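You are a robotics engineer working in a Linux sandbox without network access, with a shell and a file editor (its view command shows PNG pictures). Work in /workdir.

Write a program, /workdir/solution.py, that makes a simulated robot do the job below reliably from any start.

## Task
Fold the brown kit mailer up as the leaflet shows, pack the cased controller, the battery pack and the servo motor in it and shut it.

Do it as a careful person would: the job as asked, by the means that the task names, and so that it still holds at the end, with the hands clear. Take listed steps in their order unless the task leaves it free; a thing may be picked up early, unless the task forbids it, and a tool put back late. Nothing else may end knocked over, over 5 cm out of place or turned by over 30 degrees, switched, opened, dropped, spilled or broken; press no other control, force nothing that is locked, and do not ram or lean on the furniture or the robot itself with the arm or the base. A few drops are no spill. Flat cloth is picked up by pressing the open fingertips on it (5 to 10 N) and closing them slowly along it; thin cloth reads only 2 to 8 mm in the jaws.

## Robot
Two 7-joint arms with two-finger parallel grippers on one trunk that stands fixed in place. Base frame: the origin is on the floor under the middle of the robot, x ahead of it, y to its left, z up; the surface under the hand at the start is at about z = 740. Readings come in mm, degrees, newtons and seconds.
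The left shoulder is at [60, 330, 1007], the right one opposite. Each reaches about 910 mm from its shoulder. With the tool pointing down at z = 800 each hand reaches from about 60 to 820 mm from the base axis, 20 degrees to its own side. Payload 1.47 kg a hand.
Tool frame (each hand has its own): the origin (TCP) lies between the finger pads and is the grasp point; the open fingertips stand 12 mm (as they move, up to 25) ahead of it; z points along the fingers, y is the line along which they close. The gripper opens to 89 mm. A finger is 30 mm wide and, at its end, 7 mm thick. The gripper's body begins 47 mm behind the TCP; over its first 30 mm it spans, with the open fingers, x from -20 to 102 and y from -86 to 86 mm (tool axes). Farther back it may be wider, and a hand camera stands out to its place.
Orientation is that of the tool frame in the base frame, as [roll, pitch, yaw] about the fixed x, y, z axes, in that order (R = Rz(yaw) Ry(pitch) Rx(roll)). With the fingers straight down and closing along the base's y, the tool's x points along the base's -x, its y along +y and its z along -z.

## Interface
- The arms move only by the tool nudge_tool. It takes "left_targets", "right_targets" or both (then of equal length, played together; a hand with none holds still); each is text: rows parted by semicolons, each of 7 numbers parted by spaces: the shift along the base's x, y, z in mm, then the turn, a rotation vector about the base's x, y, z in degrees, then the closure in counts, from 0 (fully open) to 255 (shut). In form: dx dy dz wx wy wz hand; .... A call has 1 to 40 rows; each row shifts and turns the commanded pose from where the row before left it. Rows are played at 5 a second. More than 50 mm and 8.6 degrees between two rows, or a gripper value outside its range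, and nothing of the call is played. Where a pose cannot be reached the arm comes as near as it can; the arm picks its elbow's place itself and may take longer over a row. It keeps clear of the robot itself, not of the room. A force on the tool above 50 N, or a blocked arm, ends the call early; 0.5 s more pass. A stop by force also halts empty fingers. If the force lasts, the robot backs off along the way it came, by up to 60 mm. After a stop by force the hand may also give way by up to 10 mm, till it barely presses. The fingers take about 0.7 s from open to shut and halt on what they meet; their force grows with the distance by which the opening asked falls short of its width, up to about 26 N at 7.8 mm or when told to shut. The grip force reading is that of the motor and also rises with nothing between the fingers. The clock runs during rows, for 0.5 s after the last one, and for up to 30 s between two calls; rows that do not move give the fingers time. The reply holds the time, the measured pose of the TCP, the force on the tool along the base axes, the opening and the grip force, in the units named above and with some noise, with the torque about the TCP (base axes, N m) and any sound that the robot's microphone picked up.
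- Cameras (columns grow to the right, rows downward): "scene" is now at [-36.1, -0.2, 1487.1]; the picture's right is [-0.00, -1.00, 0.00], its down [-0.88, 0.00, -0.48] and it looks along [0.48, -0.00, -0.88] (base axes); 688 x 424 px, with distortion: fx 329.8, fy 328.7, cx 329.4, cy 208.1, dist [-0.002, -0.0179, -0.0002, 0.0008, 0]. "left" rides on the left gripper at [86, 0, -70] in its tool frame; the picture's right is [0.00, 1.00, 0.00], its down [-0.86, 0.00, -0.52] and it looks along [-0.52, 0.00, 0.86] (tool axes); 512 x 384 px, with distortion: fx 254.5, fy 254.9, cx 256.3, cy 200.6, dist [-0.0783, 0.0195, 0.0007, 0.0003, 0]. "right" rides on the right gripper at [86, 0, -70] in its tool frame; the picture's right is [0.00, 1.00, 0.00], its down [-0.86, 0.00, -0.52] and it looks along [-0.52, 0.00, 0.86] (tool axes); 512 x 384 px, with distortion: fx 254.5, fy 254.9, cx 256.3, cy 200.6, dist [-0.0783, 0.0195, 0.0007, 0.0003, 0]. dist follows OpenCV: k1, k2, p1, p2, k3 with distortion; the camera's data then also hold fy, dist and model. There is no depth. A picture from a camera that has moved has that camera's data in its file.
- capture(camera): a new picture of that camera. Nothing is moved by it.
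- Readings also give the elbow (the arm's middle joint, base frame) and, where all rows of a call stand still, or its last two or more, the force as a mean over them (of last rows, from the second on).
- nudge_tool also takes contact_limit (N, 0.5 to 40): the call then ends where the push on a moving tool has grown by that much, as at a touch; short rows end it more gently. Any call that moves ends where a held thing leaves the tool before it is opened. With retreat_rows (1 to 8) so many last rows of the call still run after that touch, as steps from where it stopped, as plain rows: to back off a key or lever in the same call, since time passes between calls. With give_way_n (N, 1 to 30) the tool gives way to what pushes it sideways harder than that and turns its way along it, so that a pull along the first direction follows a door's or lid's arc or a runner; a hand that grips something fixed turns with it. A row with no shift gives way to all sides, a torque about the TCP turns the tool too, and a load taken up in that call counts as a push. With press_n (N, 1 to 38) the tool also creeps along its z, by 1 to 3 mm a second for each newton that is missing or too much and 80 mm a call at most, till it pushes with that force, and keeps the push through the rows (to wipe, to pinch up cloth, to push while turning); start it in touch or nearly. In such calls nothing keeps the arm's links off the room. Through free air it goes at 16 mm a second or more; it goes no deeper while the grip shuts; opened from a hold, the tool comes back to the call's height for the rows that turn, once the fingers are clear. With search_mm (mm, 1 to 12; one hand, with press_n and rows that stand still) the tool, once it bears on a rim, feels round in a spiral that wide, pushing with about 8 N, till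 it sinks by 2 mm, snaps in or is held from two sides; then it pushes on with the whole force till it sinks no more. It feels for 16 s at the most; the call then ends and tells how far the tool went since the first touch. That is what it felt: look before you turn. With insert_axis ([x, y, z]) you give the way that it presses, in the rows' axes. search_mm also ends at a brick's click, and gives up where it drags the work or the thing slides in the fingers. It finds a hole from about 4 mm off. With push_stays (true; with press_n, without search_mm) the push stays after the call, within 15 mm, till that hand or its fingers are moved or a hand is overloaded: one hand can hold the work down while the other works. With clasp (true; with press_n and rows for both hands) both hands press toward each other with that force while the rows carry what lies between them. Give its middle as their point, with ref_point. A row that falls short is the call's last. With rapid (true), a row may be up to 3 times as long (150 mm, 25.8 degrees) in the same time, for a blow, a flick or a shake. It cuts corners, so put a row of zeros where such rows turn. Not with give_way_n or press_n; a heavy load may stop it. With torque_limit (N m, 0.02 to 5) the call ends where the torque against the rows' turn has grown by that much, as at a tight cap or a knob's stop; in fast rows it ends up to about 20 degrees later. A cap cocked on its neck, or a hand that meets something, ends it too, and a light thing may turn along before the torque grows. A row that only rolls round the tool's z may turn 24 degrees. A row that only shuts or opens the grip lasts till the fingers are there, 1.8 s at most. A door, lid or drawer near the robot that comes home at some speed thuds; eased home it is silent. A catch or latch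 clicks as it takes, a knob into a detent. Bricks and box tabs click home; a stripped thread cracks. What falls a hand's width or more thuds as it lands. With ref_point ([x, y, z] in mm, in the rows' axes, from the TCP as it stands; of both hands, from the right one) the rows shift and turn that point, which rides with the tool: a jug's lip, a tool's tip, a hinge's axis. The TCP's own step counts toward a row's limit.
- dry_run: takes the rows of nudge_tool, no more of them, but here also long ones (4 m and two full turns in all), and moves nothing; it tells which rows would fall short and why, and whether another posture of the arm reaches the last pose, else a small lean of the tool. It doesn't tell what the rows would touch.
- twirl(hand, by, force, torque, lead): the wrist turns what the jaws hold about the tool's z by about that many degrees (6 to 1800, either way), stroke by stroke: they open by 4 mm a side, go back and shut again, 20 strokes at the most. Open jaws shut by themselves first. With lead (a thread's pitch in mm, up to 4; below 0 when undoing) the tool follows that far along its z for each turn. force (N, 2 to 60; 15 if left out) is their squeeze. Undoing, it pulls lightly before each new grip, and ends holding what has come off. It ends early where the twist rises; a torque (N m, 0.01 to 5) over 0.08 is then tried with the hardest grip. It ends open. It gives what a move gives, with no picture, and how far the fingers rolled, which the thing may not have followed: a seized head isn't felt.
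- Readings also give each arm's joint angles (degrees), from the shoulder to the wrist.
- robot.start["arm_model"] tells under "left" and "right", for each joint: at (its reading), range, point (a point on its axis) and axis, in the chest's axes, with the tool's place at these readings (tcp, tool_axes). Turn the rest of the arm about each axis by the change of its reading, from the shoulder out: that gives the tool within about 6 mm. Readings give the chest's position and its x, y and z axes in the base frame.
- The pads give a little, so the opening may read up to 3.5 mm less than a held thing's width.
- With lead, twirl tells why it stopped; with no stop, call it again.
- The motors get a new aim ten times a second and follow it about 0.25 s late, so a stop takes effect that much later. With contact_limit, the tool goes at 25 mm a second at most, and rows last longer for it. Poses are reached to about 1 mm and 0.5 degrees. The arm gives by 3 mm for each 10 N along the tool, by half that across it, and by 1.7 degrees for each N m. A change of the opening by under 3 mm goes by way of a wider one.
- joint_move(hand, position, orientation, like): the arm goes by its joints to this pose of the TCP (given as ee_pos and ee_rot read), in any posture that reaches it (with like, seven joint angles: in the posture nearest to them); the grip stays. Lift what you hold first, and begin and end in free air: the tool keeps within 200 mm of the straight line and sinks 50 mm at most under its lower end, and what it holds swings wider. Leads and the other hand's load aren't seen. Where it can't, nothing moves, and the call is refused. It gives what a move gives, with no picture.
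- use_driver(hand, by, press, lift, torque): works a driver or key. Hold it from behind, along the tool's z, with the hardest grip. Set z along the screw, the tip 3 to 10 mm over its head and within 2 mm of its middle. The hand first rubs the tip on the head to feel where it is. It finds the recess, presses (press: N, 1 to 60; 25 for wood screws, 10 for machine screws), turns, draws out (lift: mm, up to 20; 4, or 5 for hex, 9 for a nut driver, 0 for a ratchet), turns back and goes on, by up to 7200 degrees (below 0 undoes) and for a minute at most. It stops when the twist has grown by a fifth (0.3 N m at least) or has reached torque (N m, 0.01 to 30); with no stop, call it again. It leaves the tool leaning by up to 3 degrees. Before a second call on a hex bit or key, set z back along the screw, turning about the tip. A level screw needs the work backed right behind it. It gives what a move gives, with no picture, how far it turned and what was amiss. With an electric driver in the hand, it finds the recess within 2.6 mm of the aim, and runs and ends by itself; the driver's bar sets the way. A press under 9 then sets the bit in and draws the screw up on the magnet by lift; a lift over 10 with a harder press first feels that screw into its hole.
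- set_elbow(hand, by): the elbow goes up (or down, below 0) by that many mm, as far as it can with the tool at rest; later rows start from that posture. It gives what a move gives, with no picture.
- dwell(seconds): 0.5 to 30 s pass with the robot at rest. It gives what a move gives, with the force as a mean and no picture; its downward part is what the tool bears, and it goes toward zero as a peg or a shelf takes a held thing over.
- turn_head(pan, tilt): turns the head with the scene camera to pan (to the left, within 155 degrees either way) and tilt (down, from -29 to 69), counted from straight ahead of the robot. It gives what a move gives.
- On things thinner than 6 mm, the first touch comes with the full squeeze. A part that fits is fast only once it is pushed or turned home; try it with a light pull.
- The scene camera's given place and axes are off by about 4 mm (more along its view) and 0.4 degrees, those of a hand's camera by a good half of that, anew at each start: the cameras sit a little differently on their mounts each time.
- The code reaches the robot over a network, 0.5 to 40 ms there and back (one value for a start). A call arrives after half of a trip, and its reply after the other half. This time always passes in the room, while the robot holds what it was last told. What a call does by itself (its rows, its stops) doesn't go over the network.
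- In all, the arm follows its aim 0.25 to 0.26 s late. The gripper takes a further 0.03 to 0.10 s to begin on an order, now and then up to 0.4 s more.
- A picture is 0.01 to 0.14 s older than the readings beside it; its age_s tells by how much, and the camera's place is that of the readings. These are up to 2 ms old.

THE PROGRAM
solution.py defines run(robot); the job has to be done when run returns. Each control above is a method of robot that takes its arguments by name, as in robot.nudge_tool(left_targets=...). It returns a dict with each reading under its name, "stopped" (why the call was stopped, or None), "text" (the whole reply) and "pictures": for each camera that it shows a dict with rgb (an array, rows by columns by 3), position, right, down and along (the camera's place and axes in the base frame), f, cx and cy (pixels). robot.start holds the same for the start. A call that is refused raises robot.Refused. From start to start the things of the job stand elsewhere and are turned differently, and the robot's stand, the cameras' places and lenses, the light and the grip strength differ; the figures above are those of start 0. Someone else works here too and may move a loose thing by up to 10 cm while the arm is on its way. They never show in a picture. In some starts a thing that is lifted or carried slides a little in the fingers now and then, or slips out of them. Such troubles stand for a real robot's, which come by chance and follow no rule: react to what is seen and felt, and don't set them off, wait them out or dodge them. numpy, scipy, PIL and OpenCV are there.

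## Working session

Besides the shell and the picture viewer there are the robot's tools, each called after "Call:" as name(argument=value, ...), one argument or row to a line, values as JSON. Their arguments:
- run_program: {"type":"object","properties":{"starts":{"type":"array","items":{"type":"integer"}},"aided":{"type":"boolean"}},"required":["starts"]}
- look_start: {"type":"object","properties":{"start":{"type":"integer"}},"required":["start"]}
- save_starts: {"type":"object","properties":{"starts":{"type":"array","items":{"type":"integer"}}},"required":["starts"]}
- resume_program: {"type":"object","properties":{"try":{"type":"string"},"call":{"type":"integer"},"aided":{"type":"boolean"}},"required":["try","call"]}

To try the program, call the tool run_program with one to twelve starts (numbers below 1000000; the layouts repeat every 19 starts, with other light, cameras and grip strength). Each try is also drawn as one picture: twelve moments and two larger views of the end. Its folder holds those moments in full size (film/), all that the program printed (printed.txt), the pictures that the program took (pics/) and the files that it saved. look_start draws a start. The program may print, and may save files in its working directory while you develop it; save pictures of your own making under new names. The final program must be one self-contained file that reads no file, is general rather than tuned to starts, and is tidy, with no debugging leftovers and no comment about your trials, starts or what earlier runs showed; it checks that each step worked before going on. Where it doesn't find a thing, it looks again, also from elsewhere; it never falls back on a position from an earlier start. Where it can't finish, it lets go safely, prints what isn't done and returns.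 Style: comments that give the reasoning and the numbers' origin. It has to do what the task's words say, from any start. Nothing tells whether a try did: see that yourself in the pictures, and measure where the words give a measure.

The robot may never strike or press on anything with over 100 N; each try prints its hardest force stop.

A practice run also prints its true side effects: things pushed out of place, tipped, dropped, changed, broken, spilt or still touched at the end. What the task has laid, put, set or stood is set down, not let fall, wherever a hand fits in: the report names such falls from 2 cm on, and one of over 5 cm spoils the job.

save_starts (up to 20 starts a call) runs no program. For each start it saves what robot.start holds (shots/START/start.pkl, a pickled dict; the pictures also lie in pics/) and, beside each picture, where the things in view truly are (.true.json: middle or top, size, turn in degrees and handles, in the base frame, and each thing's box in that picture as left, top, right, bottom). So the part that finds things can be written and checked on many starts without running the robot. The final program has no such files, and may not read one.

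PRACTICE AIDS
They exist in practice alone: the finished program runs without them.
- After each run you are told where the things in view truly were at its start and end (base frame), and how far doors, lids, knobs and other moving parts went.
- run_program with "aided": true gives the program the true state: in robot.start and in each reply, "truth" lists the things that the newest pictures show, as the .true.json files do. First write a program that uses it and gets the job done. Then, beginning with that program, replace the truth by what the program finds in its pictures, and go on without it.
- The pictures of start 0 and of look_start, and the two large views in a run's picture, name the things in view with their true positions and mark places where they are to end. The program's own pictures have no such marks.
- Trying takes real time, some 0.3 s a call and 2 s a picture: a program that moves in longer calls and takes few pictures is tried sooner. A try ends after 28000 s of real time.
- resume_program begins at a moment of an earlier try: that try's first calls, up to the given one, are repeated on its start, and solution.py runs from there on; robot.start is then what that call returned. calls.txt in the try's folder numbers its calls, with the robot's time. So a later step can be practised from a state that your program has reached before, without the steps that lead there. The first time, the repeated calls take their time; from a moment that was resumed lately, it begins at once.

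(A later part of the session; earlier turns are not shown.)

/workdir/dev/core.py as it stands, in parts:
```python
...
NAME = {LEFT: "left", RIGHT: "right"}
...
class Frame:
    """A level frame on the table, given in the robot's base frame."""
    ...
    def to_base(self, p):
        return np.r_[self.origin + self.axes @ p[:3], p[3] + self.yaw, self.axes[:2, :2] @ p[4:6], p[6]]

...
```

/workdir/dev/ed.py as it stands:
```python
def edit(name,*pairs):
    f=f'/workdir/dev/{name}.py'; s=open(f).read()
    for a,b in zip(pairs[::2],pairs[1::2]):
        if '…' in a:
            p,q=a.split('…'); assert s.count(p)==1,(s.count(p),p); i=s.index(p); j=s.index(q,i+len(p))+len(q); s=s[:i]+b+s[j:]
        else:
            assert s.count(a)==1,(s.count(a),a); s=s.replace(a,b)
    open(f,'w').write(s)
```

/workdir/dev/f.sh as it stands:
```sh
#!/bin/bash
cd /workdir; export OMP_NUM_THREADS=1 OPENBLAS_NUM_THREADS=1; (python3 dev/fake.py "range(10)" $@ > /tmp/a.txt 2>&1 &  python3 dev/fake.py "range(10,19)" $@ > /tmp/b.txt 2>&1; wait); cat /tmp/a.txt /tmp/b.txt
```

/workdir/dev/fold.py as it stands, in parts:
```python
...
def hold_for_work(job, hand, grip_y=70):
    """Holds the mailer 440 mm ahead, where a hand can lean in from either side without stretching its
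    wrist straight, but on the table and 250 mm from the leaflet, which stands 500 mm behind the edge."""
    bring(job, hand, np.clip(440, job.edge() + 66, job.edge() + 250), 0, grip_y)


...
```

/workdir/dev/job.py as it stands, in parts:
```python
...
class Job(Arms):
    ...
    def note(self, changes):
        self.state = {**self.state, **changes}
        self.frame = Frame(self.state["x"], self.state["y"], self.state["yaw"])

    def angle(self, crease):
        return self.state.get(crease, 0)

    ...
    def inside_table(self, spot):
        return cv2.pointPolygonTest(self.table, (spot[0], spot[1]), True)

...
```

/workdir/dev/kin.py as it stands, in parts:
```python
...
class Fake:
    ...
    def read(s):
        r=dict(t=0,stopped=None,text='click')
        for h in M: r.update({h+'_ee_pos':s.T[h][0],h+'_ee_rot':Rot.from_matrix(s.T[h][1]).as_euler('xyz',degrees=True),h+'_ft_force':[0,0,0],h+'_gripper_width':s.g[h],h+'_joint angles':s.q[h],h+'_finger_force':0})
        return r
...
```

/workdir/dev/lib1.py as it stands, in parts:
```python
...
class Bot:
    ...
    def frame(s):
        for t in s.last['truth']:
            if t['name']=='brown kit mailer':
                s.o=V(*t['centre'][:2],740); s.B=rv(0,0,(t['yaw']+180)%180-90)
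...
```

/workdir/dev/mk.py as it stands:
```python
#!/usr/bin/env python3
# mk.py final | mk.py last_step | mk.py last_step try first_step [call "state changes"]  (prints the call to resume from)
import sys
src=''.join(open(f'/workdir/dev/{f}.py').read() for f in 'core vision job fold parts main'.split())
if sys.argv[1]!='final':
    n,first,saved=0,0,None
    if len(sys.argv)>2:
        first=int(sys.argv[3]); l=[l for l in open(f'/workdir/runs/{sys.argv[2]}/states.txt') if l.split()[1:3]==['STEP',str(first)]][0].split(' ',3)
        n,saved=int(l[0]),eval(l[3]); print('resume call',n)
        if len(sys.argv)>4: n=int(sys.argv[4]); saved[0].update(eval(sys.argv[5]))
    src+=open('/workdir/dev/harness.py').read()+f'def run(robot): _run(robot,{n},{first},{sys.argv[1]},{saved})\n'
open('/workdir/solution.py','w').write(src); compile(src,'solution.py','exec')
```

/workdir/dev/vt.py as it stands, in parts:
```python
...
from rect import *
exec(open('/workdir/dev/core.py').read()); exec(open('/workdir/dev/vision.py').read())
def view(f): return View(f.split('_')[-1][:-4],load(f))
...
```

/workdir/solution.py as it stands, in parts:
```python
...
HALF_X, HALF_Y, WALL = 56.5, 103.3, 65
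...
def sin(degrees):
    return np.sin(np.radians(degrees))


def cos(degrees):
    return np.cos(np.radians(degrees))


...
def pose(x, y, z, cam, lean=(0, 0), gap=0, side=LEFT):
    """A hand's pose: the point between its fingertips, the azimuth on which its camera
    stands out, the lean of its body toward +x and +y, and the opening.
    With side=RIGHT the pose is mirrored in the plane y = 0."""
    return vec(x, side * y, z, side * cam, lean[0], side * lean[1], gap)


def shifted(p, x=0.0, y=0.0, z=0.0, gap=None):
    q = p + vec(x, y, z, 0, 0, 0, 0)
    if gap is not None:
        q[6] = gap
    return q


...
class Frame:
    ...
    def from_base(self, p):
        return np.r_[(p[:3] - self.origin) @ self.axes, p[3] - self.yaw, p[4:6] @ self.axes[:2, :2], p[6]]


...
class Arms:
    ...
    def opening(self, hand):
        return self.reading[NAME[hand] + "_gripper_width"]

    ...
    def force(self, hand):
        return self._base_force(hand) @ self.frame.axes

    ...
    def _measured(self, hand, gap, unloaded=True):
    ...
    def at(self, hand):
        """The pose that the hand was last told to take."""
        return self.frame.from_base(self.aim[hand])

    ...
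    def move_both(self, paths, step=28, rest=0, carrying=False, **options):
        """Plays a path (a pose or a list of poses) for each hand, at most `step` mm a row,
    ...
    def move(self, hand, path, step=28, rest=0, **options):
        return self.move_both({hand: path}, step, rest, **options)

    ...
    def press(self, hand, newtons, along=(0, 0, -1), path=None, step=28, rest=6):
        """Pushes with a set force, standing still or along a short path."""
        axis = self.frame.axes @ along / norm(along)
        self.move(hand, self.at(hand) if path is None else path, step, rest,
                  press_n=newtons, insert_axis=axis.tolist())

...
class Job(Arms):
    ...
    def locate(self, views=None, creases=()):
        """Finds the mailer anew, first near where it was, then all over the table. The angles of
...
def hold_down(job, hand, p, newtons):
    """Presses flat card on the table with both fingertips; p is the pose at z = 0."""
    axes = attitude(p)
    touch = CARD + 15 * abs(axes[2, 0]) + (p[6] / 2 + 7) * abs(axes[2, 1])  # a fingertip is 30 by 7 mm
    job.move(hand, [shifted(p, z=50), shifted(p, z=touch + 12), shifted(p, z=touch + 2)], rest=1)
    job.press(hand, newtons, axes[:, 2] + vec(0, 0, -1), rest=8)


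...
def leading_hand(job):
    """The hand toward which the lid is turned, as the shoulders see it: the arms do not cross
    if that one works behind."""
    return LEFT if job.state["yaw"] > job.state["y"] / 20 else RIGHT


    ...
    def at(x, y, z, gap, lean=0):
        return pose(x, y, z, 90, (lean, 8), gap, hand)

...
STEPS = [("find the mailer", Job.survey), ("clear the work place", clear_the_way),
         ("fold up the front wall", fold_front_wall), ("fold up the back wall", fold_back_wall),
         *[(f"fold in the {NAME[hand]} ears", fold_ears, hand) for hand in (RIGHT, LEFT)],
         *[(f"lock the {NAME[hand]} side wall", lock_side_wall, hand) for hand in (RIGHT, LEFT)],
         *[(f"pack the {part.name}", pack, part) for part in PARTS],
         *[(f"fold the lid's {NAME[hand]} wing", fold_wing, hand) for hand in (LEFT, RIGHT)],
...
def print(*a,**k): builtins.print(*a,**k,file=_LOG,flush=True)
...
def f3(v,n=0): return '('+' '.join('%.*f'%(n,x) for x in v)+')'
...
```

```bash
cd /workdir; for s in 0 3; do grep -E "^TRIAL|^!!" runs/056_start$s/log.txt | cut -c7- | sort -s -k1,1; done
```

```text
A ok   (-123.8 0.3) L-2.8 F(0 1) | (-119.8 0.3) L-2.6 F(-6 2) |  | (-116.5 14.0) L-2.3 F(-9 0)
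A SLIP (-121.3 2.1) L-3.0 F(-0 1) | (-114.8 3.0) L-3.0 F(-0 2) |  | (-70.9 18.0) L-3.0 F(0 -0)
A ok   (-123.9 0.3) L-3.2 F(-0 1) | (-120.6 0.5) L-2.9 F(-7 1) |  | (-118.2 14.1) L-2.6 F(-9 0)
A ok   (-121.6 1.3) L-3.1 F(-0 -0) | (-119.4 0.4) L-2.6 F(-7 1) |  | (-116.2 14.9) L-2.4 F(-10 0)
A ok   (-125.1 0.6) L-2.8 F(-0 1) | (-120.4 0.3) L-2.7 F(-4 2) |  | (-117.4 13.9) L-2.3 F(-9 -0)
B ok   (-121.1 0.4) L-4.9 F(-0 1) | (-119.3 0.4) L-4.4 F(-10 3) |  | (-117.7 15.2) L-4.4 F(-9 -0)
B ok   (-122.8 0.7) L-4.8 F(-0 2) | (-120.3 0.6) L-4.3 F(-8 1) |  | (-118.2 15.2) L-4.2 F(-10 0)
B ok   (-121.2 1.3) L-5.2 F(0 0) | (-118.6 0.4) L-4.6 F(-7 1) |  | (-115.8 15.7) L-4.4 F(-9 0)
B SLIP (-119.9 3.0) L-4.8 F(-0 1) | (-113.7 3.7) L-5.2 F(-0 2) |  | (-63.4 19.0) L-5.2 F(0 0)
B SLIP (-119.7 3.2) L-5.0 F(0 1) | (-114.2 3.4) L-4.9 F(-1 2) |  | (-68.0 19.0) L-5.1 F(-0 -0)
C SLIP (-120.7 2.6) L-5.2 F(0 1) | (-115.5 3.3) L-5.2 F(-0 1) | (-111.9 3.4) L-4.7 F(-4 7) | (-80.3 16.5) L-5.2 F(0 0)
C ok   (-120.4 0.5) L-4.9 F(-1 1) | (-118.0 0.7) L-4.5 F(-8 2) | (-117.5 0.6) L-4.5 F(-8 3) | (-114.8 14.3) L-4.4 F(-9 0)
C SLIP (-119.9 3.1) L-4.8 F(-0 1) | (-113.3 3.2) L-4.8 F(-0 1) | (-112.0 2.7) L-4.1 F(-4 8) | (-79.9 16.2) L-4.9 F(0 0)
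C ok   (-123.5 0.5) L-4.8 F(0 1) | (-120.3 0.6) L-4.4 F(-7 3) | (-119.9 0.7) L-4.2 F(-8 4) | (-118.4 13.9) L-4.2 F(-9 -0)
C ok   (-123.8 0.4) L-5.0 F(0 2) | (-120.3 0.5) L-4.7 F(-4 1) | (-119.5 0.7) L-4.4 F(-7 5) | (-116.3 13.5) L-4.4 F(-9 1)
D ok   (-124.2 0.7) L-7.0 F(0 1) | (-119.8 0.9) L-6.7 F(-5 1) | (-119.0 0.7) L-6.4 F(-7 4) | (-115.8 14.5) L-6.3 F(-9 0)
D SLIP (-120.9 2.2) L-7.0 F(-0 1) | (-114.7 3.7) L-7.0 F(-1 1) | (-111.3 3.2) L-6.5 F(-4 7) | (-81.6 17.2) L-7.0 F(0 0)
D ok   (-125.3 0.7) L-6.7 F(-0 2) | (-120.7 0.6) L-6.7 F(-6 3) | (-120.4 0.7) L-6.5 F(-7 4) | (-118.6 14.2) L-6.5 F(-9 0)
D SLIP (-120.0 2.7) L-7.0 F(-0 1) | (-113.5 3.8) L-7.1 F(-1 2) | (-111.9 3.3) L-6.5 F(-4 8) | (-83.4 17.8) L-7.1 F(0 -0)
D SLIP (-120.0 2.9) L-6.7 F(0 1) | (-114.0 3.6) L-7.0 F(-1 2) | (-111.2 3.2) L-6.5 F(-4 7) | (-80.1 17.2) L-7.0 F(0 -0)
A SLIP (-122.7 0.3) L-2.7 F(-0 1) | (-120.3 0.5) L-2.4 F(-5 3) |  | (-106.0 15.4) L-2.7 F(0 -0)
A SLIP (-117.8 3.3) L-3.3 F(0 0) | (-111.2 3.2) L-3.1 F(0 2) |  | (-68.6 17.5) L-3.2 F(0 0)
A SLIP (-117.7 3.3) L-3.0 F(-0 1) | (-112.3 3.4) L-2.9 F(-2 3) |  | (-69.0 18.2) L-3.2 F(0 -0)
A SLIP (-117.9 3.0) L-3.0 F(-0 1) | (-111.3 3.2) L-3.0 F(-1 2) |  | (-68.3 17.5) L-3.1 F(0 -0)
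A SLIP (-118.4 3.1) L-3.1 F(-0 1) | (-111.9 3.3) L-3.1 F(-0 3) |  | (-70.3 17.3) L-3.2 F(0 -0)
B ok   (-124.3 0.6) L-5.2 F(-0 2) | (-120.2 0.7) L-4.8 F(-4 2) |  | (-103.6 15.0) L-4.7 F(-6 -0)
B ok   (-123.3 0.7) L-4.9 F(0 1) | (-120.4 0.4) L-4.3 F(-5 3) |  | (-118.6 14.4) L-3.9 F(-10 0)
B ok   (-124.0 0.6) L-4.8 F(-0 1) | (-120.4 0.7) L-4.5 F(-3 2) |  | (-117.1 13.6) L-3.8 F(-9 0)
B ok   (-124.4 0.6) L-5.1 F(-0 2) | (-120.6 0.6) L-4.9 F(-3 2) |  | (-117.7 13.3) L-4.2 F(-9 0)
B ok   (-124.4 0.3) L-4.9 F(0 1) | (-120.8 0.7) L-4.6 F(-3 2) |  | (-118.4 13.7) L-4.0 F(-9 0)
C ok   (-121.5 0.7) L-4.6 F(-0 1) | (-118.5 0.5) L-4.5 F(-5 2) | (-117.7 0.3) L-4.0 F(-7 5) | (-105.9 13.2) L-4.4 F(-5 -0)
C SLIP (-118.6 3.4) L-4.8 F(0 1) | (-112.1 3.3) L-4.8 F(0 2) | (-111.1 3.0) L-4.0 F(-4 8) | (-78.9 15.7) L-5.1 F(-0 -0)
C SLIP (-117.7 3.2) L-4.8 F(0 1) | (-112.5 3.4) L-4.8 F(-1 1) | (-110.3 3.1) L-4.2 F(-5 7) | (-75.1 16.9) L-4.9 F(0 0)
C SLIP (-117.4 3.2) L-4.8 F(0 1) | (-112.3 3.5) L-4.7 F(-1 2) | (-110.3 3.2) L-4.0 F(-5 7) | (-72.1 16.8) L-4.9 F(-0 -0)
C SLIP (-118.6 2.9) L-4.9 F(0 2) | (-112.2 3.6) L-4.9 F(-0 1) | (-108.0 3.2) L-4.4 F(-4 7) | (-79.1 15.9) L-5.3 F(0 0)
D ok   (-121.2 0.7) L-7.2 F(-0 0) | (-120.0 0.8) L-6.4 F(-6 3) | (-119.6 0.8) L-6.1 F(-8 4) | (-118.3 13.7) L-6.0 F(-10 0)
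D ok   (-123.9 0.8) L-6.8 F(0 1) | (-120.3 1.0) L-6.4 F(-4 3) | (-119.9 0.9) L-6.1 F(-6 5) | (-117.2 13.3) L-5.8 F(-9 0)
D ok   (-124.0 0.6) L-6.9 F(0 2) | (-120.7 0.7) L-6.5 F(-3 2) | (-119.7 0.7) L-6.0 F(-7 5) | (-118.6 13.4) L-5.8 F(-9 0)
D ok   (-124.4 0.9) L-6.8 F(0 1) | (-120.9 0.6) L-6.5 F(-3 2) | (-120.3 0.8) L-6.1 F(-6 6) | (-117.8 12.6) L-5.8 F(-9 -0)
D ok   (-123.8 0.7) L-6.5 F(-0 1) | (-120.2 0.7) L-6.1 F(-4 2) | (-119.8 0.7) L-5.7 F(-6 6) | (-118.2 13.1) L-5.4 F(-9 0)
```

```bash
cd /workdir; grep -h -A1 "hold_down" runs/056_start3/log.txt | grep "F(" | cut -c1-80 | head -7; awk '/^== 2/{f=1} f' runs/056_start3/log.txt | grep -v SEEN | sed -n 5,22p | cut -c1-140; for s in 0 1 2 3 4 5 6 14; do grep "hold_down" runs/055_start$s/log.txt | sed -n 2p | cut -c1-60; done; sed -n 59,61p runs/055_start3/calls.txt | cut -c1-400
```

```text
54 t93 hold_down l(81 -23 7) F(-0.2 5.2 19.6) w75.5 box(382 -105 742 y28 t0)
78 t133 hold_down l(82 -23 7) F(-0.3 4.1 17.1) w75.3 box(409 -92 742 y27 t0)
100 t171 hold_down l(80 -18 8) F(-1.8 3.6 13.6) w72.7 box(410 -94 742 y27 t0)
101 t173 hold_down l(80 -19 8) F(-2.4 6.9 23.2) w75.3 
124 t212 hold_down l(81 -18 8) F(-2.4 3.5 10.4) w71.5 box(411 -94 742 y28 t0)
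125 t214 hold_down l(81 -19 8) F(-2.1 6.1 22.9) w75.3 
148 t253 hold_down l(82 -18 8) F(-0.7 1.7 10.9) w71.4 box(413 -95 742 y28 t0)
56 t95 catch_trials r(-94 -26 6) F 
57 t97 catch_trials r(-93 -26 2) F 
58 t99 catch_trials r(-90 -26 2) F(-5.2 0.9 2.5) w61.9 box(382 -105 741 y28 t0)
60 t103 catch_trials r(-76 -27 17) F box(384 -105 742 y28 t0) row 10 (right hand): the held thing left the tool; the commanded
TRIAL A SLIP (-122.7 0.3) L-2.7 F(-0 1) | (-120.3 0.5) L-2.4 F(-5 3) |  | (-106.0 15.4) L-2.7 F(0 -0)
61 t104 catch_trials r(-106 -26 30) F 
63 t106 catch_trials r(-94 -26 5) F 
64 t108 catch_trials r(-94 -26 3) F(-0.2 -0.1 1.6) 
65 t110 catch_trials r(-90 -26 3) F(-3.5 0.8 2.5) w61.3 
66 t113 catch_trials r(-74 -26 17) F(-5.7 0.0 -0.1) w61.6 F=2 B=4 box(399 -98 746 y28 t4)
TRIAL B ok   (-124.3 0.6) L-5.2 F(-0 2) | (-120.2 0.7) L-4.8 F(-4 2) |  | (-103.6 15.0) L-4.7 F(-6 -0)
67 t114 catch_trials r(-103 -26 31) F B=-0 box(398 -98 741 y28 t0)
69 t116 catch_trials r(-92 -26 7) F box(398 -98 742 y27 t0)
70 t118 catch_trials r(-91 -26 3) F 
71 t120 catch_trials r(-88 -26 3) F(-5.0 0.0 1.9) w61.7 box(400 -97 742 y27 t0)
72 t122 catch_trials r(-88 -26 2) F(-6.7 -0.7 4.6) w62.5 
73 t125 catch_trials r(-76 -25 16) F(-5.1 -0.1 -0.3) w61.4 B=4 box(410 -92 745 y27 t4)
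TRIAL C ok   (-121.5 0.7) L-4.6 F(-0 1) | (-118.5 0.5) L-4.5 F(-5 2) | (-117.7 0.3) L-4.0 F(-7 5) | (-105.9 13.2) L-4.4 F(-5 -0)
43 t73 hold_down r(81 24 8) F(-2.2 -5.0 20.6) w73.6 
60 t94 hold_down l(83 -22 8) F(-3.1 4.7 20.1) w73.7 box(374 
51 t80 hold_down l(83 -23 8) F(-4.0 4.6 20.9) w72.0 box(444 
54 t89 hold_down l(82 -22 8) F(0.4 5.3 19.6) w75.3 box(382 -
65 t101 hold_down l(85 -20 8) F(-2.8 5.9 20.7) w72.9 box(370
54 t90 hold_down r(82 22 7) F(-1.6 -5.0 20.2) w74.5 box(448 
54 t89 hold_down l(82 -20 8) F(-3.5 6.4 21.5) w72.7 box(390 
54 t88 hold_down r(82 -58 7) F(-5.2 -3.3 20.5) w73.6 
59 98.1 s nudge_tool
60 98.8 s nudge_tool
61 100.6 s nudge_tool
```

```bash
cd /workdir; python3 - <<'E'
import sys; sys.path.insert(0,'dev')
from ed import edit
edit('core','''    def wait(self''','''    def reach(self, hand, path, step=28):
        """Moves through free air, and makes up for any error that earlier pressing has left in the aim."""
        self.move(hand, path, step, rest=1)
        if norm(self.at(hand)[:3] - path[-1][:3]) > 1.5:
            self.move(hand, path[-1], rest=1)

    def wait(self''')
E
cat > dev/e8.py <<'E'

def catch_trials(job):
    holder = leading_hand(job); hand, lever = -holder, 121 + HALF_X; y=26
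    job.move_both({holder: pose(70, 120, 110, 0, (12, 0), 70, holder), hand: shifted(pose(-94, y, 0, -90, (-3, 0), 60, hand), 20, hand * 60, 120)})
    for k in range(20):
        v='ABCD'[k%4]
        hg,gap,lean={'A':(70,60,3),'B':(70,60,5),'C':(36,60,3),'D':(36,60,5)}[v]
        hold = pose(82, hand * (y - 6), 0, 0, (22, 0), hg)
        if k: g=job.opening(holder)+6; job.move(holder,[shifted(job.at(holder),z=2,gap=g)]*3+[shifted(job.at(holder),z=40,gap=g)])
        hold_down(job, holder, hold, 24); h0=job.force(holder)
        job.locate()
        catch = pose(-124.5+gap/2, y, 0, -90, (-lean, 0), gap, hand)
        def st(): p=job.frame.from_base(job._measured(hand,job.opening(hand),False)); return '%s F%s'%(f3(p[[0,2]]-(gap/2,gap/2*sin(-p[4])),1),f3(job.force(hand)[[0,2]]))
        try:
            job.reach(hand, [shifted(catch, z=z) for z in (25, 15, 7)])
            job.press(hand, 2, rest=10); a=st()
            job.press(hand, 2, path=shifted(job.at(hand), 6), step=1, rest=2); b=st(); h1=job.force(holder)
            angles=np.r_[np.zeros(4),.2,.4,.8,1.5,2.5,3.8,5.1]
            path=[shifted(job.at(hand), lever*(1-cos(t)),0,lever*sin(t)) for t in angles]
            job.press(hand,10,(1,0,0),path,rest=2)
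            print('TRIAL',v,'ok  ' if job.force(hand)[0]<-3 else 'SLIP',b,'|',st(),'H',f3(h0),f3(h1),f3(job.force(holder)),round(job.opening(holder)))
        except Trouble as e: print('TRIAL',v,e)
        job.move(hand,[shifted(catch,-12,0,job.at(hand)[2]),shifted(catch,-12,0,30)])
STEPS[2]=('trials',catch_trials)
E
dev/mk.py 3; cat dev/e8.py >> solution.py
```

```text
(no output)
```

Call:
run_program(
  starts=[3],
  aided=true,
)

```text
start 3: the program ran to its end; ended at 430 s after 250 calls; force stops 0; side effects: kit box back is still touched; picture: runs/057_start3/film.png
truly, at the start (base frame, mm): brown kit mailer middle [382.0, -105.0, 741.0], turned -62.0 degrees; cased controller middle [378.0, -387.0, 749.0], turned 69.0 degrees; brown kit mailer inside top [386.0, -103.0, 743.0], turned -62.0 degrees; battery pack middle [405.0, 164.0, 748.0], turned -37.0 degrees; servo motor middle [304.0, 238.0, 750.0], turned 60.0 degrees; brown kit mailer left lid wing middle [484.0, 80.0, 741.0], turned to 0.0 degrees (shut 90.0, open 0.0); brown kit mailer tuck flap middle [612.0, 16.0, 741.0], turned to -0.0 degrees (shut 90.0, open 0.0); brown kit mailer right outer wall middle [445.0, -225.0, 741.0], turned to -0.0 degrees (shut 90.0, open 0.0); brown kit mailer right front ear middle [363.0, -256.0, 741.0], turned to -0.0 degrees (shut 90.0, open 0.0); brown kit mailer right wall top middle [462.0, -257.0, 741.0], turned to 0.0 degrees (shut 90.0, open 0.0); brown kit mailer left back ear middle [402.0, 47.0, 741.0], turned to 0.0 degrees (shut 90.0, open 0.0); brown kit mailer right inner wall middle [479.0, -288.0, 741.0], turned to 0.0 degrees (shut 90.0, open 0.0); brown kit mailer lid middle [538.0, -23.0, 741.0], turned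 to -0.0 degrees (shut 90.0, open 0.0); brown kit mailer right back ear middle [518.0, -175.0, 741.0], turned to 0.0 degrees (shut 90.0, open 0.0); brown kit mailer front wall middle [304.0, -146.0, 741.0], turned to 0.0 degrees (shut 90.0, open 0.0); brown kit mailer back wall middle [461.0, -63.0, 741.0], turned to -0.0 degrees (shut 90.0, open 0.0)
truly, at the end (base frame, mm): brown kit mailer middle [407.0, -113.0, 742.0], turned -62.0 degrees; cased controller middle [378.0, -387.0, 749.0], turned 69.0 degrees; brown kit mailer inside top [411.0, -111.0, 743.0], turned -62.0 degrees; battery pack middle [400.0, 360.0, 748.0], turned -36.0 degrees; servo motor middle [520.0, 359.0, 750.0], turned 59.0 degrees; brown kit mailer back wall middle [486.0, -71.0, 741.0], turned to -0.0 degrees (shut 90.0, open 0.0); brown kit mailer front wall middle [329.0, -155.0, 742.0], turned to 1.1 degrees (shut 90.0, open 0.0); brown kit mailer lid middle [563.0, -30.0, 742.0], turned to 0.1 degrees (shut 90.0, open 0.0); brown kit mailer right back ear middle [543.0, -182.0, 742.0], turned to 0.2 degrees (shut 90.0, open 0.0); brown kit mailer right front ear middle [388.0, -265.0, 742.0], turned to -0.0 degrees (shut 90.0, open 0.0); brown kit mailer right lid wing middle [618.0, -133.0, 742.0], turned to 0.2 degrees (shut 90.0, open 0.0); brown kit mailer left back ear middle [426.0, 38.0, 742.0], turned to 0.2 degrees (shut 90.0, open 0.0); brown kit mailer right outer wall middle [471.0, -233.0, 742.0], turned to 0.3 degrees (shut 90.0, open 0.0); brown kit mailer left front ear middle [271.0, -44.0, 742.0], turned to -0.0 degrees (shut 90.0, open 0.0); brown kit mailer left lid wing middle [509.0, 72.0, 742.0], turned to 0.2 degrees (shut 90.0, open 0.0); brown kit mailer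 tuck flap middle [637.0, 9.0, 742.0], turned to -0.0 degrees (shut 90.0, open 0.0)
truly, parts that move: brown kit mailer left lid wing turns from 90 (shut) to 0 (open) degrees: 0 at the start, 0 to 0.2 on the way, 0.2 at the end; brown kit mailer tuck flap turns from 90 (shut) to 0 (open) degrees: -0 at the start, -0 to -0 on the way, -0 at the end; brown kit mailer right outer wall turns from 90 (shut) to 0 (open) degrees: -0 at the start, -0 to 0.4 on the way, 0.3 at the end; brown kit mailer right front ear turns from 90 (shut) to 0 (open) degrees: -0 at the start, -0 to -0 on the way, -0 at the end; brown kit mailer right wall top turns from 90 (shut) to 0 (open) degrees: 0 at the start, 0 to 0 on the way, -0 at the end; brown kit mailer left back ear turns from 90 (shut) to 0 (open) degrees: 0 at the start, 0 to 0.2 on the way, 0.2 at the end; brown kit mailer right inner wall turns from 90 (shut) to 0 (open) degrees: 0 at the start, 0 to 0 on the way, 0 at the end; brown kit mailer lid turns from 90 (shut) to 0 (open) degrees: -0 at the start, -0 to 0.2 on the way, 0.1 at the end
```

```bash
cd /workdir; d=$(ls -d runs/* | tail -1); echo $d; grep -E "^TRIAL|^!!" $d/log.txt | cut -c7- | sort -s -k1,1
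```

```text
runs/057_start3
A SLIP (-120.4 0.4) F(-4 2) | (-106.2 15.2) F(0 0) H (0 5 19) (0 6 24) (1 1 4) 71
A ok   (-120.5 0.3) F(-3 3) | (-117.5 14.5) F(-9 0) H (-1 6 23) (-1 6 25) (0 6 24) 75
A ok   (-120.7 0.2) F(-3 2) | (-117.8 13.8) F(-9 -0) H (-3 6 23) (-2 7 25) (-1 6 25) 76
A ok   (-120.2 0.6) F(-4 2) | (-115.3 14.6) F(-6 0) H (-1 6 22) (-2 6 24) (2 0 5) 69
A SLIP (-120.5 0.4) F(-5 2) | (-107.3 16.0) F(0 -0) H (-2 6 23) (-2 6 24) (1 1 5) 69
B ok   (-120.4 0.6) F(-3 2) | (-117.7 13.7) F(-10 0) H (0 5 18) (1 6 24) (2 5 24) 75
B ok   (-120.3 0.6) F(-3 3) | (-117.5 14.6) F(-9 0) H (-1 6 23) (-1 6 25) (0 6 24) 75
B ok   (-120.4 0.4) F(-4 2) | (-118.0 13.8) F(-9 0) H (-1 6 22) (-1 6 24) (0 5 24) 75
B ok   (-120.4 0.6) F(-3 2) | (-118.3 13.6) F(-10 0) H (-0 4 17) (-0 6 24) (1 5 24) 75
B ok   (-120.5 0.7) F(-4 2) | (-118.6 13.9) F(-9 0) H (-0 4 17) (-0 6 25) (-0 6 24) 76
C SLIP (-113.3 3.2) F(-1 2) | (-74.6 17.5) F(0 -0) H (-1 7 23) (-1 7 24) (-1 7 24) 39
C ok   (-120.7 0.5) F(-4 2) | (-118.2 13.8) F(-9 0) H (-1 8 23) (-1 8 24) (0 7 23) 39
C ok   (-120.5 0.2) F(-4 2) | (-118.0 14.2) F(-9 -0) H (-1 7 23) (-1 8 26) (-0 7 25) 39
C ok   (-120.7 0.4) F(-4 2) | (-118.3 13.5) F(-10 0) H (-1 8 24) (-1 7 24) (-0 6 23) 39
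C ok   (-120.4 0.3) F(-4 2) | (-117.7 13.3) F(-10 -0) H (-2 7 23) (-2 7 24) (-0 6 23) 38
D ok   (-120.4 0.3) F(-3 2) | (-117.5 13.9) F(-10 1) H (-1 7 23) (-0 7 24) (1 6 23) 38
D ok   (-120.4 0.6) F(-3 2) | (-117.8 13.6) F(-10 0) H (-1 7 23) (-1 7 24) (-0 6 23) 38
D ok   (-120.3 0.5) F(-5 3) | (-118.0 13.6) F(-9 0) H (-1 7 23) (-0 6 24) (1 5 23) 38
D ok   (-120.8 0.6) F(-3 2) | (-118.1 13.6) F(-9 -0) H (-1 8 23) (-1 8 24) (1 6 24) 38
D ok   (-120.2 0.5) F(-4 2) | (-117.8 13.3) F(-9 0) H (-1 7 23) (-2 8 25) (0 6 24) 39
```

```bash
cd /workdir; for s in 0 1 2 3 4 5 6 14; do grep -E "lock_side_wa" runs/055_start$s/log.txt | python3 -c "
import sys,re
L=[re.sub(r'box\(.*?\)| [lr][fb]e=\S+| (F|B|lid|tk)=\S+|^\d+ t\d+ lock_side_wa | F(?= |$)','',l.rstrip()) for l in sys.stdin]
L=[re.sub(r'[lr]\(\S+ -?(\S+) (\S+)\)',r'\1,\2',re.sub(r'F\(\S+ \S+ (\S+)\)',r'F\1',l)).replace('heard: ','') for l in L]
for i in range(0,len(L),8): print($s,' | '.join(' '.join(x.split()) for x in L[i+2:i+7]))
"; done
```

```text
0 99,21 F1.1 w9.1 rt=71 ri=109 | 98,20 F12.0 w9.6 rt=77 ri=103 | 99,14 F11.4 rt=79 ri=101 | 99,75 ri=100 | 97,70 F11.8 rt=82 ri=97 click, click
0 98,21 F0.6 w9.3 lt=70 li=110 | 97,20 F11.0 w9.6 lt=73 li=107 | 98,9 F1.9 lt=81 li=99 click, click | 98,75 | 96,70 F11.4 lt=83 li=96
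1 100,19 F3.1 w8.9 rt=70 ri=110 | 100,19 F13.3 w8.9 rt=75 ri=105 | 99,8 F2.3 rt=78 ri=102 | 100,74 | 98,70 F12.0 rt=82 ri=98 click, click
1 100,18 w9.0 lt=69 li=111 | 100,18 F7.2 w9.0 | 100,14 F12.3 lt=78 li=103 | 101,75 li=101 | 99,70 F11.1 lt=81 li=98 click, click
2 99,20 F3.8 w8.8 rt=71 ri=110 | 97,19 F10.4 w8.8 | 98,9 F2.5 rt=77 ri=103 | 99,73 | 97,70 F11.6 rt=82 ri=98 click, click
2 101,20 F1.6 w9.2 lt=71 li=110 | 101,19 F13.9 w9.2 lt=72 li=108 | 102,8 F3.4 lt=81 li=100 click, click | 102,73 | 100,70 F11.8 li=98
3 100,19 w9.3 rt=71 ri=109 | 99,18 F8.6 w9.5 rt=76 ri=104 | 99,8 F2.1 rt=80 ri=101 | 99,74 | 98,70 F11.7 rt=82 ri=97 click, click
3 100,20 F1.5 w9.1 lt=72 li=108 | 99,17 F7.7 w9.7 lt=80 li=100 click, click | 99,8 F2.2 w10.2 lt=81 li=98 | 99,73 | 98,70 F11.9
4 101,20 w9.0 rt=69 ri=111 | 99,19 F13.1 w9.0 | 100,7 F0.3 rt=74 ri=106 | 99,73 | 97,70 F11.5 rt=82 ri=97 click, click
4 100,19 F0.4 w9.2 lt=71 li=109 | 100,18 F10.6 w9.7 | 100,9 F4.8 lt=81 li=100 click, click | 100,72 | 98,70 F11.9 li=98
5 100,18 w9.0 rt=69 ri=111 | 100,17 F5.2 w9.0 | 100,11 F6.3 w10.3 ri=110 | 99,75 ro=50 rt=50 ri=67 | 97,71 F11.1 ro=51 rt=49 ri=69
5 97,20 F0.3 w9.3 ro=90 ri=112 | 97,18 F9.7 w9.3 rt=71 ri=109 | 96,9 F0.7 rt=75 ri=106 | 98,74 | 96,69 F12.3 rt=81 ri=98 click, click
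5 101,20 F3.0 w9.0 lt=72 li=109 | 100,19 F11.8 w9.6 lt=80 li=100 click, click | 101,9 F4.2 w10.4 lt=82 li=98 | 99,74 | 97,70 F11.9 lt=85 li=95
6 100,19 w9.5 rt=69 ri=111 | 99,19 F11.7 w9.5 | 100,14 F12.2 rt=71 ri=109 | 100,74 ri=108 | 97,70 F12.0 rt=82 ri=97 click, click
6 100,19 F3.3 w9.3 lt=69 li=111 | 100,19 F13.4 w9.3 lt=72 li=108 | 100,9 F3.8 lt=80 li=100 click, click | 101,75 | 100,70 F12.0
14 100,19 w9.1 rt=69 ri=111 | 99,18 F8.6 w9.5 rt=70 ri=110 | 99,10 F4.4 rt=79 ri=101 | 100,74 | 98,70 F11.6 rt=82 ri=98 click, click
14 100,19 F1.3 w9.2 lt=70 li=110 | 99,19 F9.7 w9.2 lt=72 li=108 | 100,8 F3.1 lt=80 li=100 click, click | 100,74 | 99,70 F11.6 lt=82 li=97
```

```bash
cd /workdir; python3 - <<'E'
import sys; sys.path.insert(0,'dev')
from ed import edit
edit('core','''            for i, hand in enumerate(paths):
                told = steps[played - 1, i]…                if stopped or short or at_rest:
                    self.aim[hand] = now
                else:
                    self.aim[hand] = np.r_[now[:3], told[3:]] if "press_n" in options else told
''','''            self.aim.update(zip(paths, steps[played - 1]))
            # Rows are relative, so the aim is taken anew from the readings wherever they tell it.
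            for hand in NAME if stopped else paths:
                now = self._measured(hand, self.aim[hand][6], unloaded=not stopped)
                if stopped or short or (rest and played == len(steps) and norm(self.force(hand)) < 2.2):
                    self.aim[hand] = now
                elif "press_n" in options:
                    self.aim[hand][:3] = now[:3]
''')
edit('job','''        self.move_both({hand: pose(20, 195, 195, cam, gap=89, side=hand) for hand in NAME}, step=45, rest=2)''',
'''        height = 290 if self.angle("flap") > 20 else 195  # the flap on the raised lid shows only from higher up
        self.move_both({hand: pose(20, 195, height, cam, gap=89, side=hand) for hand in NAME}, step=45, rest=2)''')
edit('fold','hold = pose(82, hand * (y - 6), 0, 0, (22, 0), 70)','hold = pose(82, hand * (y - 6), 0, 0, (22, 0), 36)',
'''    catch = pose(-94, y, 0, -90, (-3, 0), 60, hand)…    job.locate()
''','''    # The hand leans just enough to keep its other finger off the card.
    catch = pose(-96, y, 0, -90, (-5, 0), 60, hand)
    job.move_both({holder: pose(70, 120, 110, 0, (12, 0), 36, holder), hand: shifted(catch, 20, hand * 60, 120)})
    hold_down(job, holder, hold, 24)
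    if job.inside_table(job.frame.to_base(shifted(catch, -30))) < 10:
        # The finger needs table to stand on. The holder drags the blank, as it grips better than the table.
        job.press(holder, 24, path=shifted(job.at(holder), 22), step=3)
    job.locate()
''','''        job.move(hand, [shifted(catch, z=z) for z in (60, 15, 5)], rest=1)…step=1, rest=2)
''','''        job.reach(hand, [shifted(catch, z=z) for z in (60, 15, 7)])
        job.press(hand, 2, rest=10)
        for way in (7, 3, 3):
            job.press(hand, 2, path=shifted(job.at(hand), way), step=1, rest=2)
            if job.force(hand)[0] < -2.5:
                break
''','''    job.move(hand, [shifted(p, z=50), shifted(p, z=touch + 12), shifted(p, z=touch + 2)], rest=1)''','''    job.reach(hand, [shifted(p, z=50), shifted(p, z=touch + 12), shifted(p, z=touch + 2)])''',
'''    job.move(hand, [pose(240, 109, 100, 90, side=hand), pose(240, 109, 6, 90, (5, 0), 0, hand)], rest=1)''','''    job.reach(hand, [pose(240, 109, 100, 90, side=hand), pose(240, 109, 6, 90, (5, 0), 0, hand)])''',
'''    hold_for_work(job, hand, 60)
    hold_by_flap''','''    if job.angle(inner) > 90:
        return
    hold_for_work(job, hand, 60)
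    hold_by_flap''')
E
dev/f.sh | cut -c1-125; dev/mk.py 99
```

```text
0 clear 30 wr6-plug raise_lid:134 | J7 170 shut_lid:318 | J6 17 fold_front_wall:104  g[404 343]>[399 400]
1 clear 30 plug-wr6 raise_lid:134 | J7 170 shut_lid:318 | J6 17 fold_front_wall:104  g[544 235]>[539 360] y[409 290]>[400 360
2 clear 30 plug-wr6 raise_lid:134 | J7 170 shut_lid:318 | J6 19 hold_down:16  b[ 663 -156]>[ 619 -359]
3 clear 30 plug-wr6 raise_lid:134 | J7 170 shut_lid:318 | J6 11 fold_front_wall:104  g[405 164]>[400 360] y[304 238]>[519 360
Traceback (most recent call last):
  File "/workdir/dev/fake.py", line 28, in <module>
    for what,step,*args in STEPS[lo:hi]: step(job,*args)
                                         ~~~~^^^^^^^^^^^
  File "fold", line 91, in fold_front_wall
Trouble: the mailer has been moved
10 clear 30 plug-wr6 raise_lid:134 | J7 170 shut_lid:318 | J6 13 fold_front_wall:104  b[ 415 -284]>[ 419 -360] y[318 326]>[34
11 clear 30 wr6-plug raise_lid:134 | J7 170 shut_lid:318 | J6 16 fold_front_wall:104  b[ 489 -306]>[ 479 -359] g[672 344]>[62
12 clear 30 plug-wr6 raise_lid:134 | J7 170 shut_lid:318 | J6 11 fold_front_wall:104  g[457 275]>[459 359] y[543 129]>[579 35
13 clear 30 wr6-plug raise_lid:134 | J7 170 shut_lid:318 | J6 10 fold_front_wall:104  b[ 354 -233]>[ 359 -359]
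14 clear 30 wr6-plug raise_lid:134 | J7 169 shut_lid:318 | J6 19 pack:118  g[684 242]>[619 360] y[494 297]>[500 359]
15 clear 30 plug-wr6 raise_lid:134 | J7 170 shut_lid:318 | J6 13 fold_front_wall:104 | IK 0.049 fold_front_wall:103 g[537 191
16 clear 30 wr6-plug raise_lid:134 | J7 170 shut_lid:318 | J6 17 set_down:53  b[ 474 -307]>[ 479 -359] g[588 271]>[580 360] y
17 clear 30 wr6-plug raise_lid:134 | J7 171 shut_lid:318 | J6 14 fold_front_wall:104  b[ 495 -227]>[ 499 -360] g[534 271]>[54
18 clear 30 plug-wr6 raise_lid:134 | J7 170 shut_lid:318 | J6 11 fold_front_wall:104  g[417 220]>[360 359] y[465 320]>[480 36
```

```bash
cd /workdir; python3 - <<'E'
import sys; sys.path.insert(0,'dev')
from ed import edit
edit('fold','''22), step=3)
''','''22), step=3)
        job.note(dict(zip("xy", job.frame.to_base(pose(22, 0, 0, 0)))))
''')
exec(open('dev/core.py').read())
for s in (0,1,2,3,4,5,6,14):
    l=[l for l in open(f'runs/055_start{s}/states.txt') if l.split()[1:3]==['STEP','2']][0].split(' ',3); st,t=eval(l[3]); t=np.float32(t)
    p=Frame(st['x'],st['y'],st['yaw']).to_base(pose(-126,-26*np.sign(st['yaw']),0,0)); print(s,round(t[:,0].min()),p[:2].round(),round(cv2.pointPolygonTest(t,(p[0],p[1]),True)))
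E
dev/f.sh 2 3| cut -c1-100 | sed -n '5,10p'; dev/mk.py 99
```

```text
0 192 [202. 105.] 10
1 237 [250. -59.] 12
2 285 [329.  40.] 43
3 189 [ 283. -187.] 92
4 237 [ 248. -134.] 10
5 285 [336. 105.] 49
6 237 [271. -69.] 33
14 381 [434.  25.] 51
4 clear 49 plug-palm fold_front_wall:109 | J7 124 hover:45 | J6 14 fold_front_wall:105 
5 clear 49 palm-plug fold_front_wall:109 | J7 123 hover:45 | J6 13 fold_front_wall:105 
6 clear 49 plug-palm fold_front_wall:109 | J7 115 hover:45 | J6 15 fold_front_wall:105 
7 clear 49 palm-plug fold_front_wall:109 | J7 123 hover:45 | J6 13 fold_front_wall:105 
8 clear 49 plug-palm fold_front_wall:109 | J7 131 hover:45 | J6 11 fold_front_wall:105 
9 clear 49 palm-plug fold_front_wall:109 | J7 110 hover:45 | J6 21 fold_front_wall:105 
```

```bash
cd /workdir; sed -i 's/shifted(catch, -30))) < 10:/shifted(catch, -30))) < 20:/' dev/fold.py; dev/mk.py 99
```

```text
(no output)
```

Call:
run_program(
  starts=[19,8,9,10,11,12,13,15,16,17,18],
  aided=true,
)

```text
start 19: the program ran to its end; ended at 730 s after 310 calls; force stops 0; side effects: none; picture: runs/058_start19/film.png
truly, at the start (base frame, mm): brown kit mailer middle [328.0, 76.0, 741.0], turned -92.0 degrees; cased controller middle [285.0, -394.0, 749.0], turned 126.0 degrees; brown kit mailer inside top [332.0, 76.0, 743.0], turned -92.0 degrees; battery pack middle [405.0, 343.0, 748.0], turned -171.0 degrees; servo motor middle [507.0, 344.0, 750.0], turned -96.0 degrees; brown kit mailer left back ear middle [419.0, 198.0, 741.0], turned to 0.0 degrees (shut 90.0, open 0.0); brown kit mailer left inner wall middle [335.0, 283.0, 742.0], turned to 0.0 degrees (shut 90.0, open 0.0); brown kit mailer left lid wing middle [508.0, 186.0, 741.0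], turned to 0.0 degrees (shut 90.0, open 0.0); brown kit mailer left wall top middle [333.0, 248.0, 742.0], turned to 0.0 degrees (shut 90.0, open 0.0); brown kit mailer left outer wall middle [332.0, 212.0, 741.0], turned to 0.0 degrees (shut 90.0, open 0.0); brown kit mailer right back ear middle [411.0, -51.0, 742.0], turned to 0.0 degrees (shut 90.0, open 0.0); brown kit mailer right wall top middle [322.0, -95.0, 742.0], turned to 0.0 degrees (shut 90.0, open 0.0); brown kit mailer right outer wall middle [323.0, -59.0, 742.0], turned to 0.0 degrees (shut 90.0, open 0.0); brown kit mailer right inner wall middle [320.0, -131.0, 742.0], turned to 0.0 degrees (shut 90.0, open 0.0); brown kit mailer right lid wing middle [500.0, -46.0, 741.0], turned to 0.0 degrees (shut 90.0, open 0.0); brown kit mailer back wall middle [417.0, 73.0, 741.0], turned to -0.0 degrees (shut 90.0, open 0.0)
truly, at the end (base frame, mm): brown kit mailer right wall top middle [423.0, -98.0, 807.0], turned to 81.6 degrees (shut 90.0, open 0.0); brown kit mailer left wall top middle [426.0, 102.0, 807.0], turned to 82.3 degrees (shut 90.0, open 0.0); brown kit mailer right lid wing middle [424.0, -90.0, 780.0], turned to 89.3 degrees (shut 90.0, open 0.0); brown kit mailer left lid wing middle [427.0, 94.0, 780.0], turned to 89.1 degrees (shut 90.0, open 0.0); brown kit mailer right outer wall middle [423.0, -101.0, 774.0], turned to 89.6 degrees (shut 90.0, open 0.0); brown kit mailer left outer wall middle [426.0, 106.0, 774.0], turned to 89.6 degrees (shut 90.0, open 0.0); brown kit mailer right inner wall middle [423.0, -94.0, 776.0], turned to 97.7 degrees (shut 90.0, open 0.0); brown kit mailer left inner wall middle [426.0, 98.0, 775.0], turned to 97.0 degrees (shut 90.0, open 0.0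); brown kit mailer lid middle [425.0, 2.0, 804.0], turned to 91.2 degrees (shut 90.0, open 0.0); brown kit mailer back wall middle [481.0, 1.0, 774.0], turned to 91.2 degrees (shut 90.0, open 0.0); brown kit mailer front wall middle [368.0, 3.0, 774.0], turned to 89.2 degrees (shut 90.0, open 0.0); leaflet middle [772.0, -4.0, 873.0], turned -96.0 degrees
truly, parts that move: brown kit mailer left back ear turns from 90 (shut) to 0 (open) degrees: 0 at the start, -10.1 to 139.5 on the way, 89.5 at the end; brown kit mailer left inner wall turns from 90 (shut) to 0 (open) degrees: 0 at the start, 0 to 109.3 on the way, 97 at the end; brown kit mailer left lid wing turns from 90 (shut) to 0 (open) degrees: 0 at the start, 0 to 161.2 on the way, 89.1 at the end; brown kit mailer left wall top turns from 90 (shut) to 0 (open) degrees: 0 at the start, -0.3 to 98.1 on the way, 82.3 at the end; brown kit mailer left outer wall turns from 90 (shut) to 0 (open) degrees: 0 at the start, 0 to 90.4 on the way, 89.6 at the end; brown kit mailer right back ear turns from 90 (shut) to 0 (open) degrees: 0 at the start, -1.1 to 143.1 on the way, 89.5 at the end; brown kit mailer right wall top turns from 90 (shut) to 0 (open) degrees: 0 at the start, 0 to 90.1 on the way, 81.6 at the end; brown kit mailer right outer wall turns from 90 (shut) to 0 (open) degrees: 0 at the start, -0.1 to 90.4 on the way, 89.6 at the end

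start 8: the program ran to its end; ended at 745 s after 319 calls; force stops 0; side effects: none; picture: runs/058_start8/film.png
truly, at the start (base frame, mm): brown kit mailer middle [436.0, -46.0, 741.0], turned -54.0 degrees; cased controller middle [428.0, -451.0, 749.0], turned 21.0 degrees; brown kit mailer inside top [439.0, -44.0, 743.0], turned -54.0 degrees; battery pack middle [569.0, 313.0, 748.0], turned 2.0 degrees; servo motor middle [482.0, 287.0, 750.0], turned -45.0 degrees; brown kit mailer right front ear middle [437.0, -199.0, 741.0], turned to -0.0 degrees (shut 90.0, open 0.0); brown kit mailer left back ear middle [435.0, 106.0, 741.0], turned to 0.0 degrees (shut 90.0, open 0.0); brown kit mailer left lid wing middle [512.0, 151.0, 741.0], turned to 0.0 degrees (shut 90.0, open 0.0); brown kit mailer left inner wall middle [315.0, 122.0, 741.0], turned to 0.0 degrees (shut 90.0, open 0.0); brown kit mailer left wall top middle [336.0, 93.0, 741.0], turned to 0.0 degrees (shut 90.0, open 0.0); brown kit mailer right outer wall middle [515.0, -157.0, 741.0], turned to -0.0 degrees (shut 90.0, open 0.0); brown kit mailer left outer wall middle [357.0, 64.0, 741.0], turned to -0.0 degrees (shut 90.0, open 0.0); brown kit mailer front wall middle [364.0, -98.0, 741.0], turned to 0.0 degrees (shut 90.0, open 0.0); brown kit mailer right wall top middle [536.0, -186.0, 741.0], turned to 0.0 degrees (shut 90.0, open 0.0); brown kit mailer right inner wall middle [557.0, -215.0, 741.0], turned to 0.0 degrees (shut 90.0, open 0.0); brown kit mailer back wall middle [509.0, 5.0, 741.0], turned to -0.0 degrees (shut 90.0, open 0.0)
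truly, at the end (base frame, mm): brown kit mailer left wall top middle [428.0, 101.0, 807.0], turned to 84.0 degrees (shut 90.0, open 0.0); brown kit mailer right wall top middle [427.0, -100.0, 807.0], turned to 81.4 degrees (shut 90.0, open 0.0); brown kit mailer left lid wing middle [429.0, 93.0, 780.0], turned to 89.1 degrees (shut 90.0, open 0.0); brown kit mailer right lid wing middle [428.0, -92.0, 780.0], turned to 89.5 degrees (shut 90.0, open 0.0); brown kit mailer left outer wall middle [428.0, 104.0, 774.0], turned to 89.6 degrees (shut 90.0, open 0.0); brown kit mailer right outer wall middle [427.0, -103.0, 774.0], turned to 89.6 degrees (shut 90.0, open 0.0); brown kit mailer left inner wall middle [428.0, 97.0, 775.0], turned to 95.3 degrees (shut 90.0, open 0.0); brown kit mailer right inner wall middle [427.0, -96.0, 776.0], turned to 97.9 degrees (shut 90.0, open 0.0); brown kit mailer lid middle [428.0, 1.0, 804.0], turned to 91.2 degrees (shut 90.0, open 0.0); brown kit mailer back wall middle [483.0, 0.0, 774.0], turned to 91.2 degrees (shut 90.0, open 0.0); brown kit mailer front wall middle [370.0, 1.0, 774.0], turned to 89.2 degrees (shut 90.0, open 0.0)
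truly, parts that move: brown kit mailer right front ear turns from 90 (shut) to 0 (open) degrees: -0 at the start, -23.1 to 147.9 on the way, 89.5 at the end; brown kit mailer left back ear turns from 90 (shut) to 0 (open) degrees: 0 at the start, -1.2 to 141.5 on the way, 89.5 at the end; brown kit mailer left lid wing turns from 90 (shut) to 0 (open) degrees: 0 at the start, 0 to 158.1 on the way, 89.1 at the end; brown kit mailer left inner wall turns from 90 (shut) to 0 (open) degrees: 0 at the start, 0 to 109.9 on the way, 95.3 at the end; brown kit mailer left wall top turns from 90 (shut) to 0 (open) degrees: 0 at the start, 0 to 98.2 on the way, 84 at the end; brown kit mailer right outer wall turns from 90 (shut) to 0 (open) degrees: -0 at the start, -0.1 to 90.4 on the way, 89.6 at the end; brown kit mailer left outer wall turns from 90 (shut) to 0 (open) degrees: -0 at the start, -0 to 90.4 on the way, 89.6 at the end; brown kit mailer front wall turns from 90 (shut) to 0 (open) degrees: 0 at the start, -0.7 to 146.7 on the way, 89.2 at the end

start 9: the program ran to its end; ended at 730 s after 309 calls; force stops 0; side effects: none; picture: runs/058_start9/film.png
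truly, at the start (base frame, mm): brown kit mailer middle [327.0, -52.0, 741.0], turned -98.0 degrees; cased controller middle [381.0, -355.0, 749.0], turned -111.0 degrees; brown kit mailer inside top [331.0, -53.0, 743.0], turned -98.0 degrees; battery pack middle [459.0, 218.0, 748.0], turned -111.0 degrees; servo motor middle [489.0, 339.0, 750.0], turned 135.0 degrees; brown kit mailer right back ear middle [396.0, -188.0, 741.0], turned to 0.0 degrees (shut 90.0, open 0.0); brown kit mailer right lid wing middle [485.0, -192.0, 741.0], turned to 0.0 degrees (shut 90.0, open 0.0); brown kit mailer right outer wall middle [308.0, -187.0, 741.0], turned to -0.0 degrees (shut 90.0, open 0.0); brown kit mailer right wall top middle [303.0, -222.0, 741.0], turned to 0.0 degrees (shut 90.0, open 0.0); brown kit mailer left inner wall middle [356.0, 153.0, 741.0], turned to 0.0 degrees (shut 90.0, open 0.0); brown kit mailer back wall middle [415.0, -65.0, 741.0], turned to -0.0 degrees (shut 90.0, open 0.0); brown kit mailer right inner wall middle [298.0, -257.0, 741.0], turned to 0.0 degrees (shut 90.0, open 0.0); brown kit mailer lid middle [501.0, -77.0, 741.0], turned to -0.0 degrees (shut 90.0, open 0.0); brown kit mailer left wall top middle [351.0, 118.0, 741.0], turned to 0.0 degrees (shut 90.0, open 0.0); brown kit mailer left back ear middle [431.0, 59.0, 741.0], turned to 0.0 degrees (shut 90.0, open 0.0); brown kit mailer left outer wall middle [346.0, 82.0, 741.0], turned to -0.0 degrees (shut 90.0, open 0.0)
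truly, at the end (base frame, mm): brown kit mailer right wall top middle [425.0, -100.0, 807.0], turned to 80.9 degrees (shut 90.0, open 0.0); brown kit mailer left wall top middle [424.0, 101.0, 807.0], turned to 83.2 degrees (shut 90.0, open 0.0); brown kit mailer right lid wing middle [426.0, -91.0, 780.0], turned to 90.2 degrees (shut 90.0, open 0.0); brown kit mailer left lid wing middle [425.0, 93.0, 780.0], turned to 89.1 degrees (shut 90.0, open 0.0); brown kit mailer right outer wall middle [425.0, -103.0, 774.0], turned to 89.6 degrees (shut 90.0, open 0.0); brown kit mailer left outer wall middle [424.0, 104.0, 774.0], turned to 89.6 degrees (shut 90.0, open 0.0); brown kit mailer right inner wall middle [425.0, -96.0, 776.0], turned to 98.3 degrees (shut 90.0, open 0.0); brown kit mailer left inner wall middle [424.0, 97.0, 775.0], turned to 96.1 degrees (shut 90.0, open 0.0); brown kit mailer lid middle [424.0, 1.0, 804.0], turned to 91.2 degrees (shut 90.0, open 0.0); brown kit mailer back wall middle [480.0, 1.0, 774.0], turned to 91.2 degrees (shut 90.0, open 0.0); brown kit mailer front wall middle [367.0, 0.0, 774.0], turned to 89.2 degrees (shut 90.0, open 0.0); leaflet middle [765.0, -121.0, 873.0], turned -100.0 degrees
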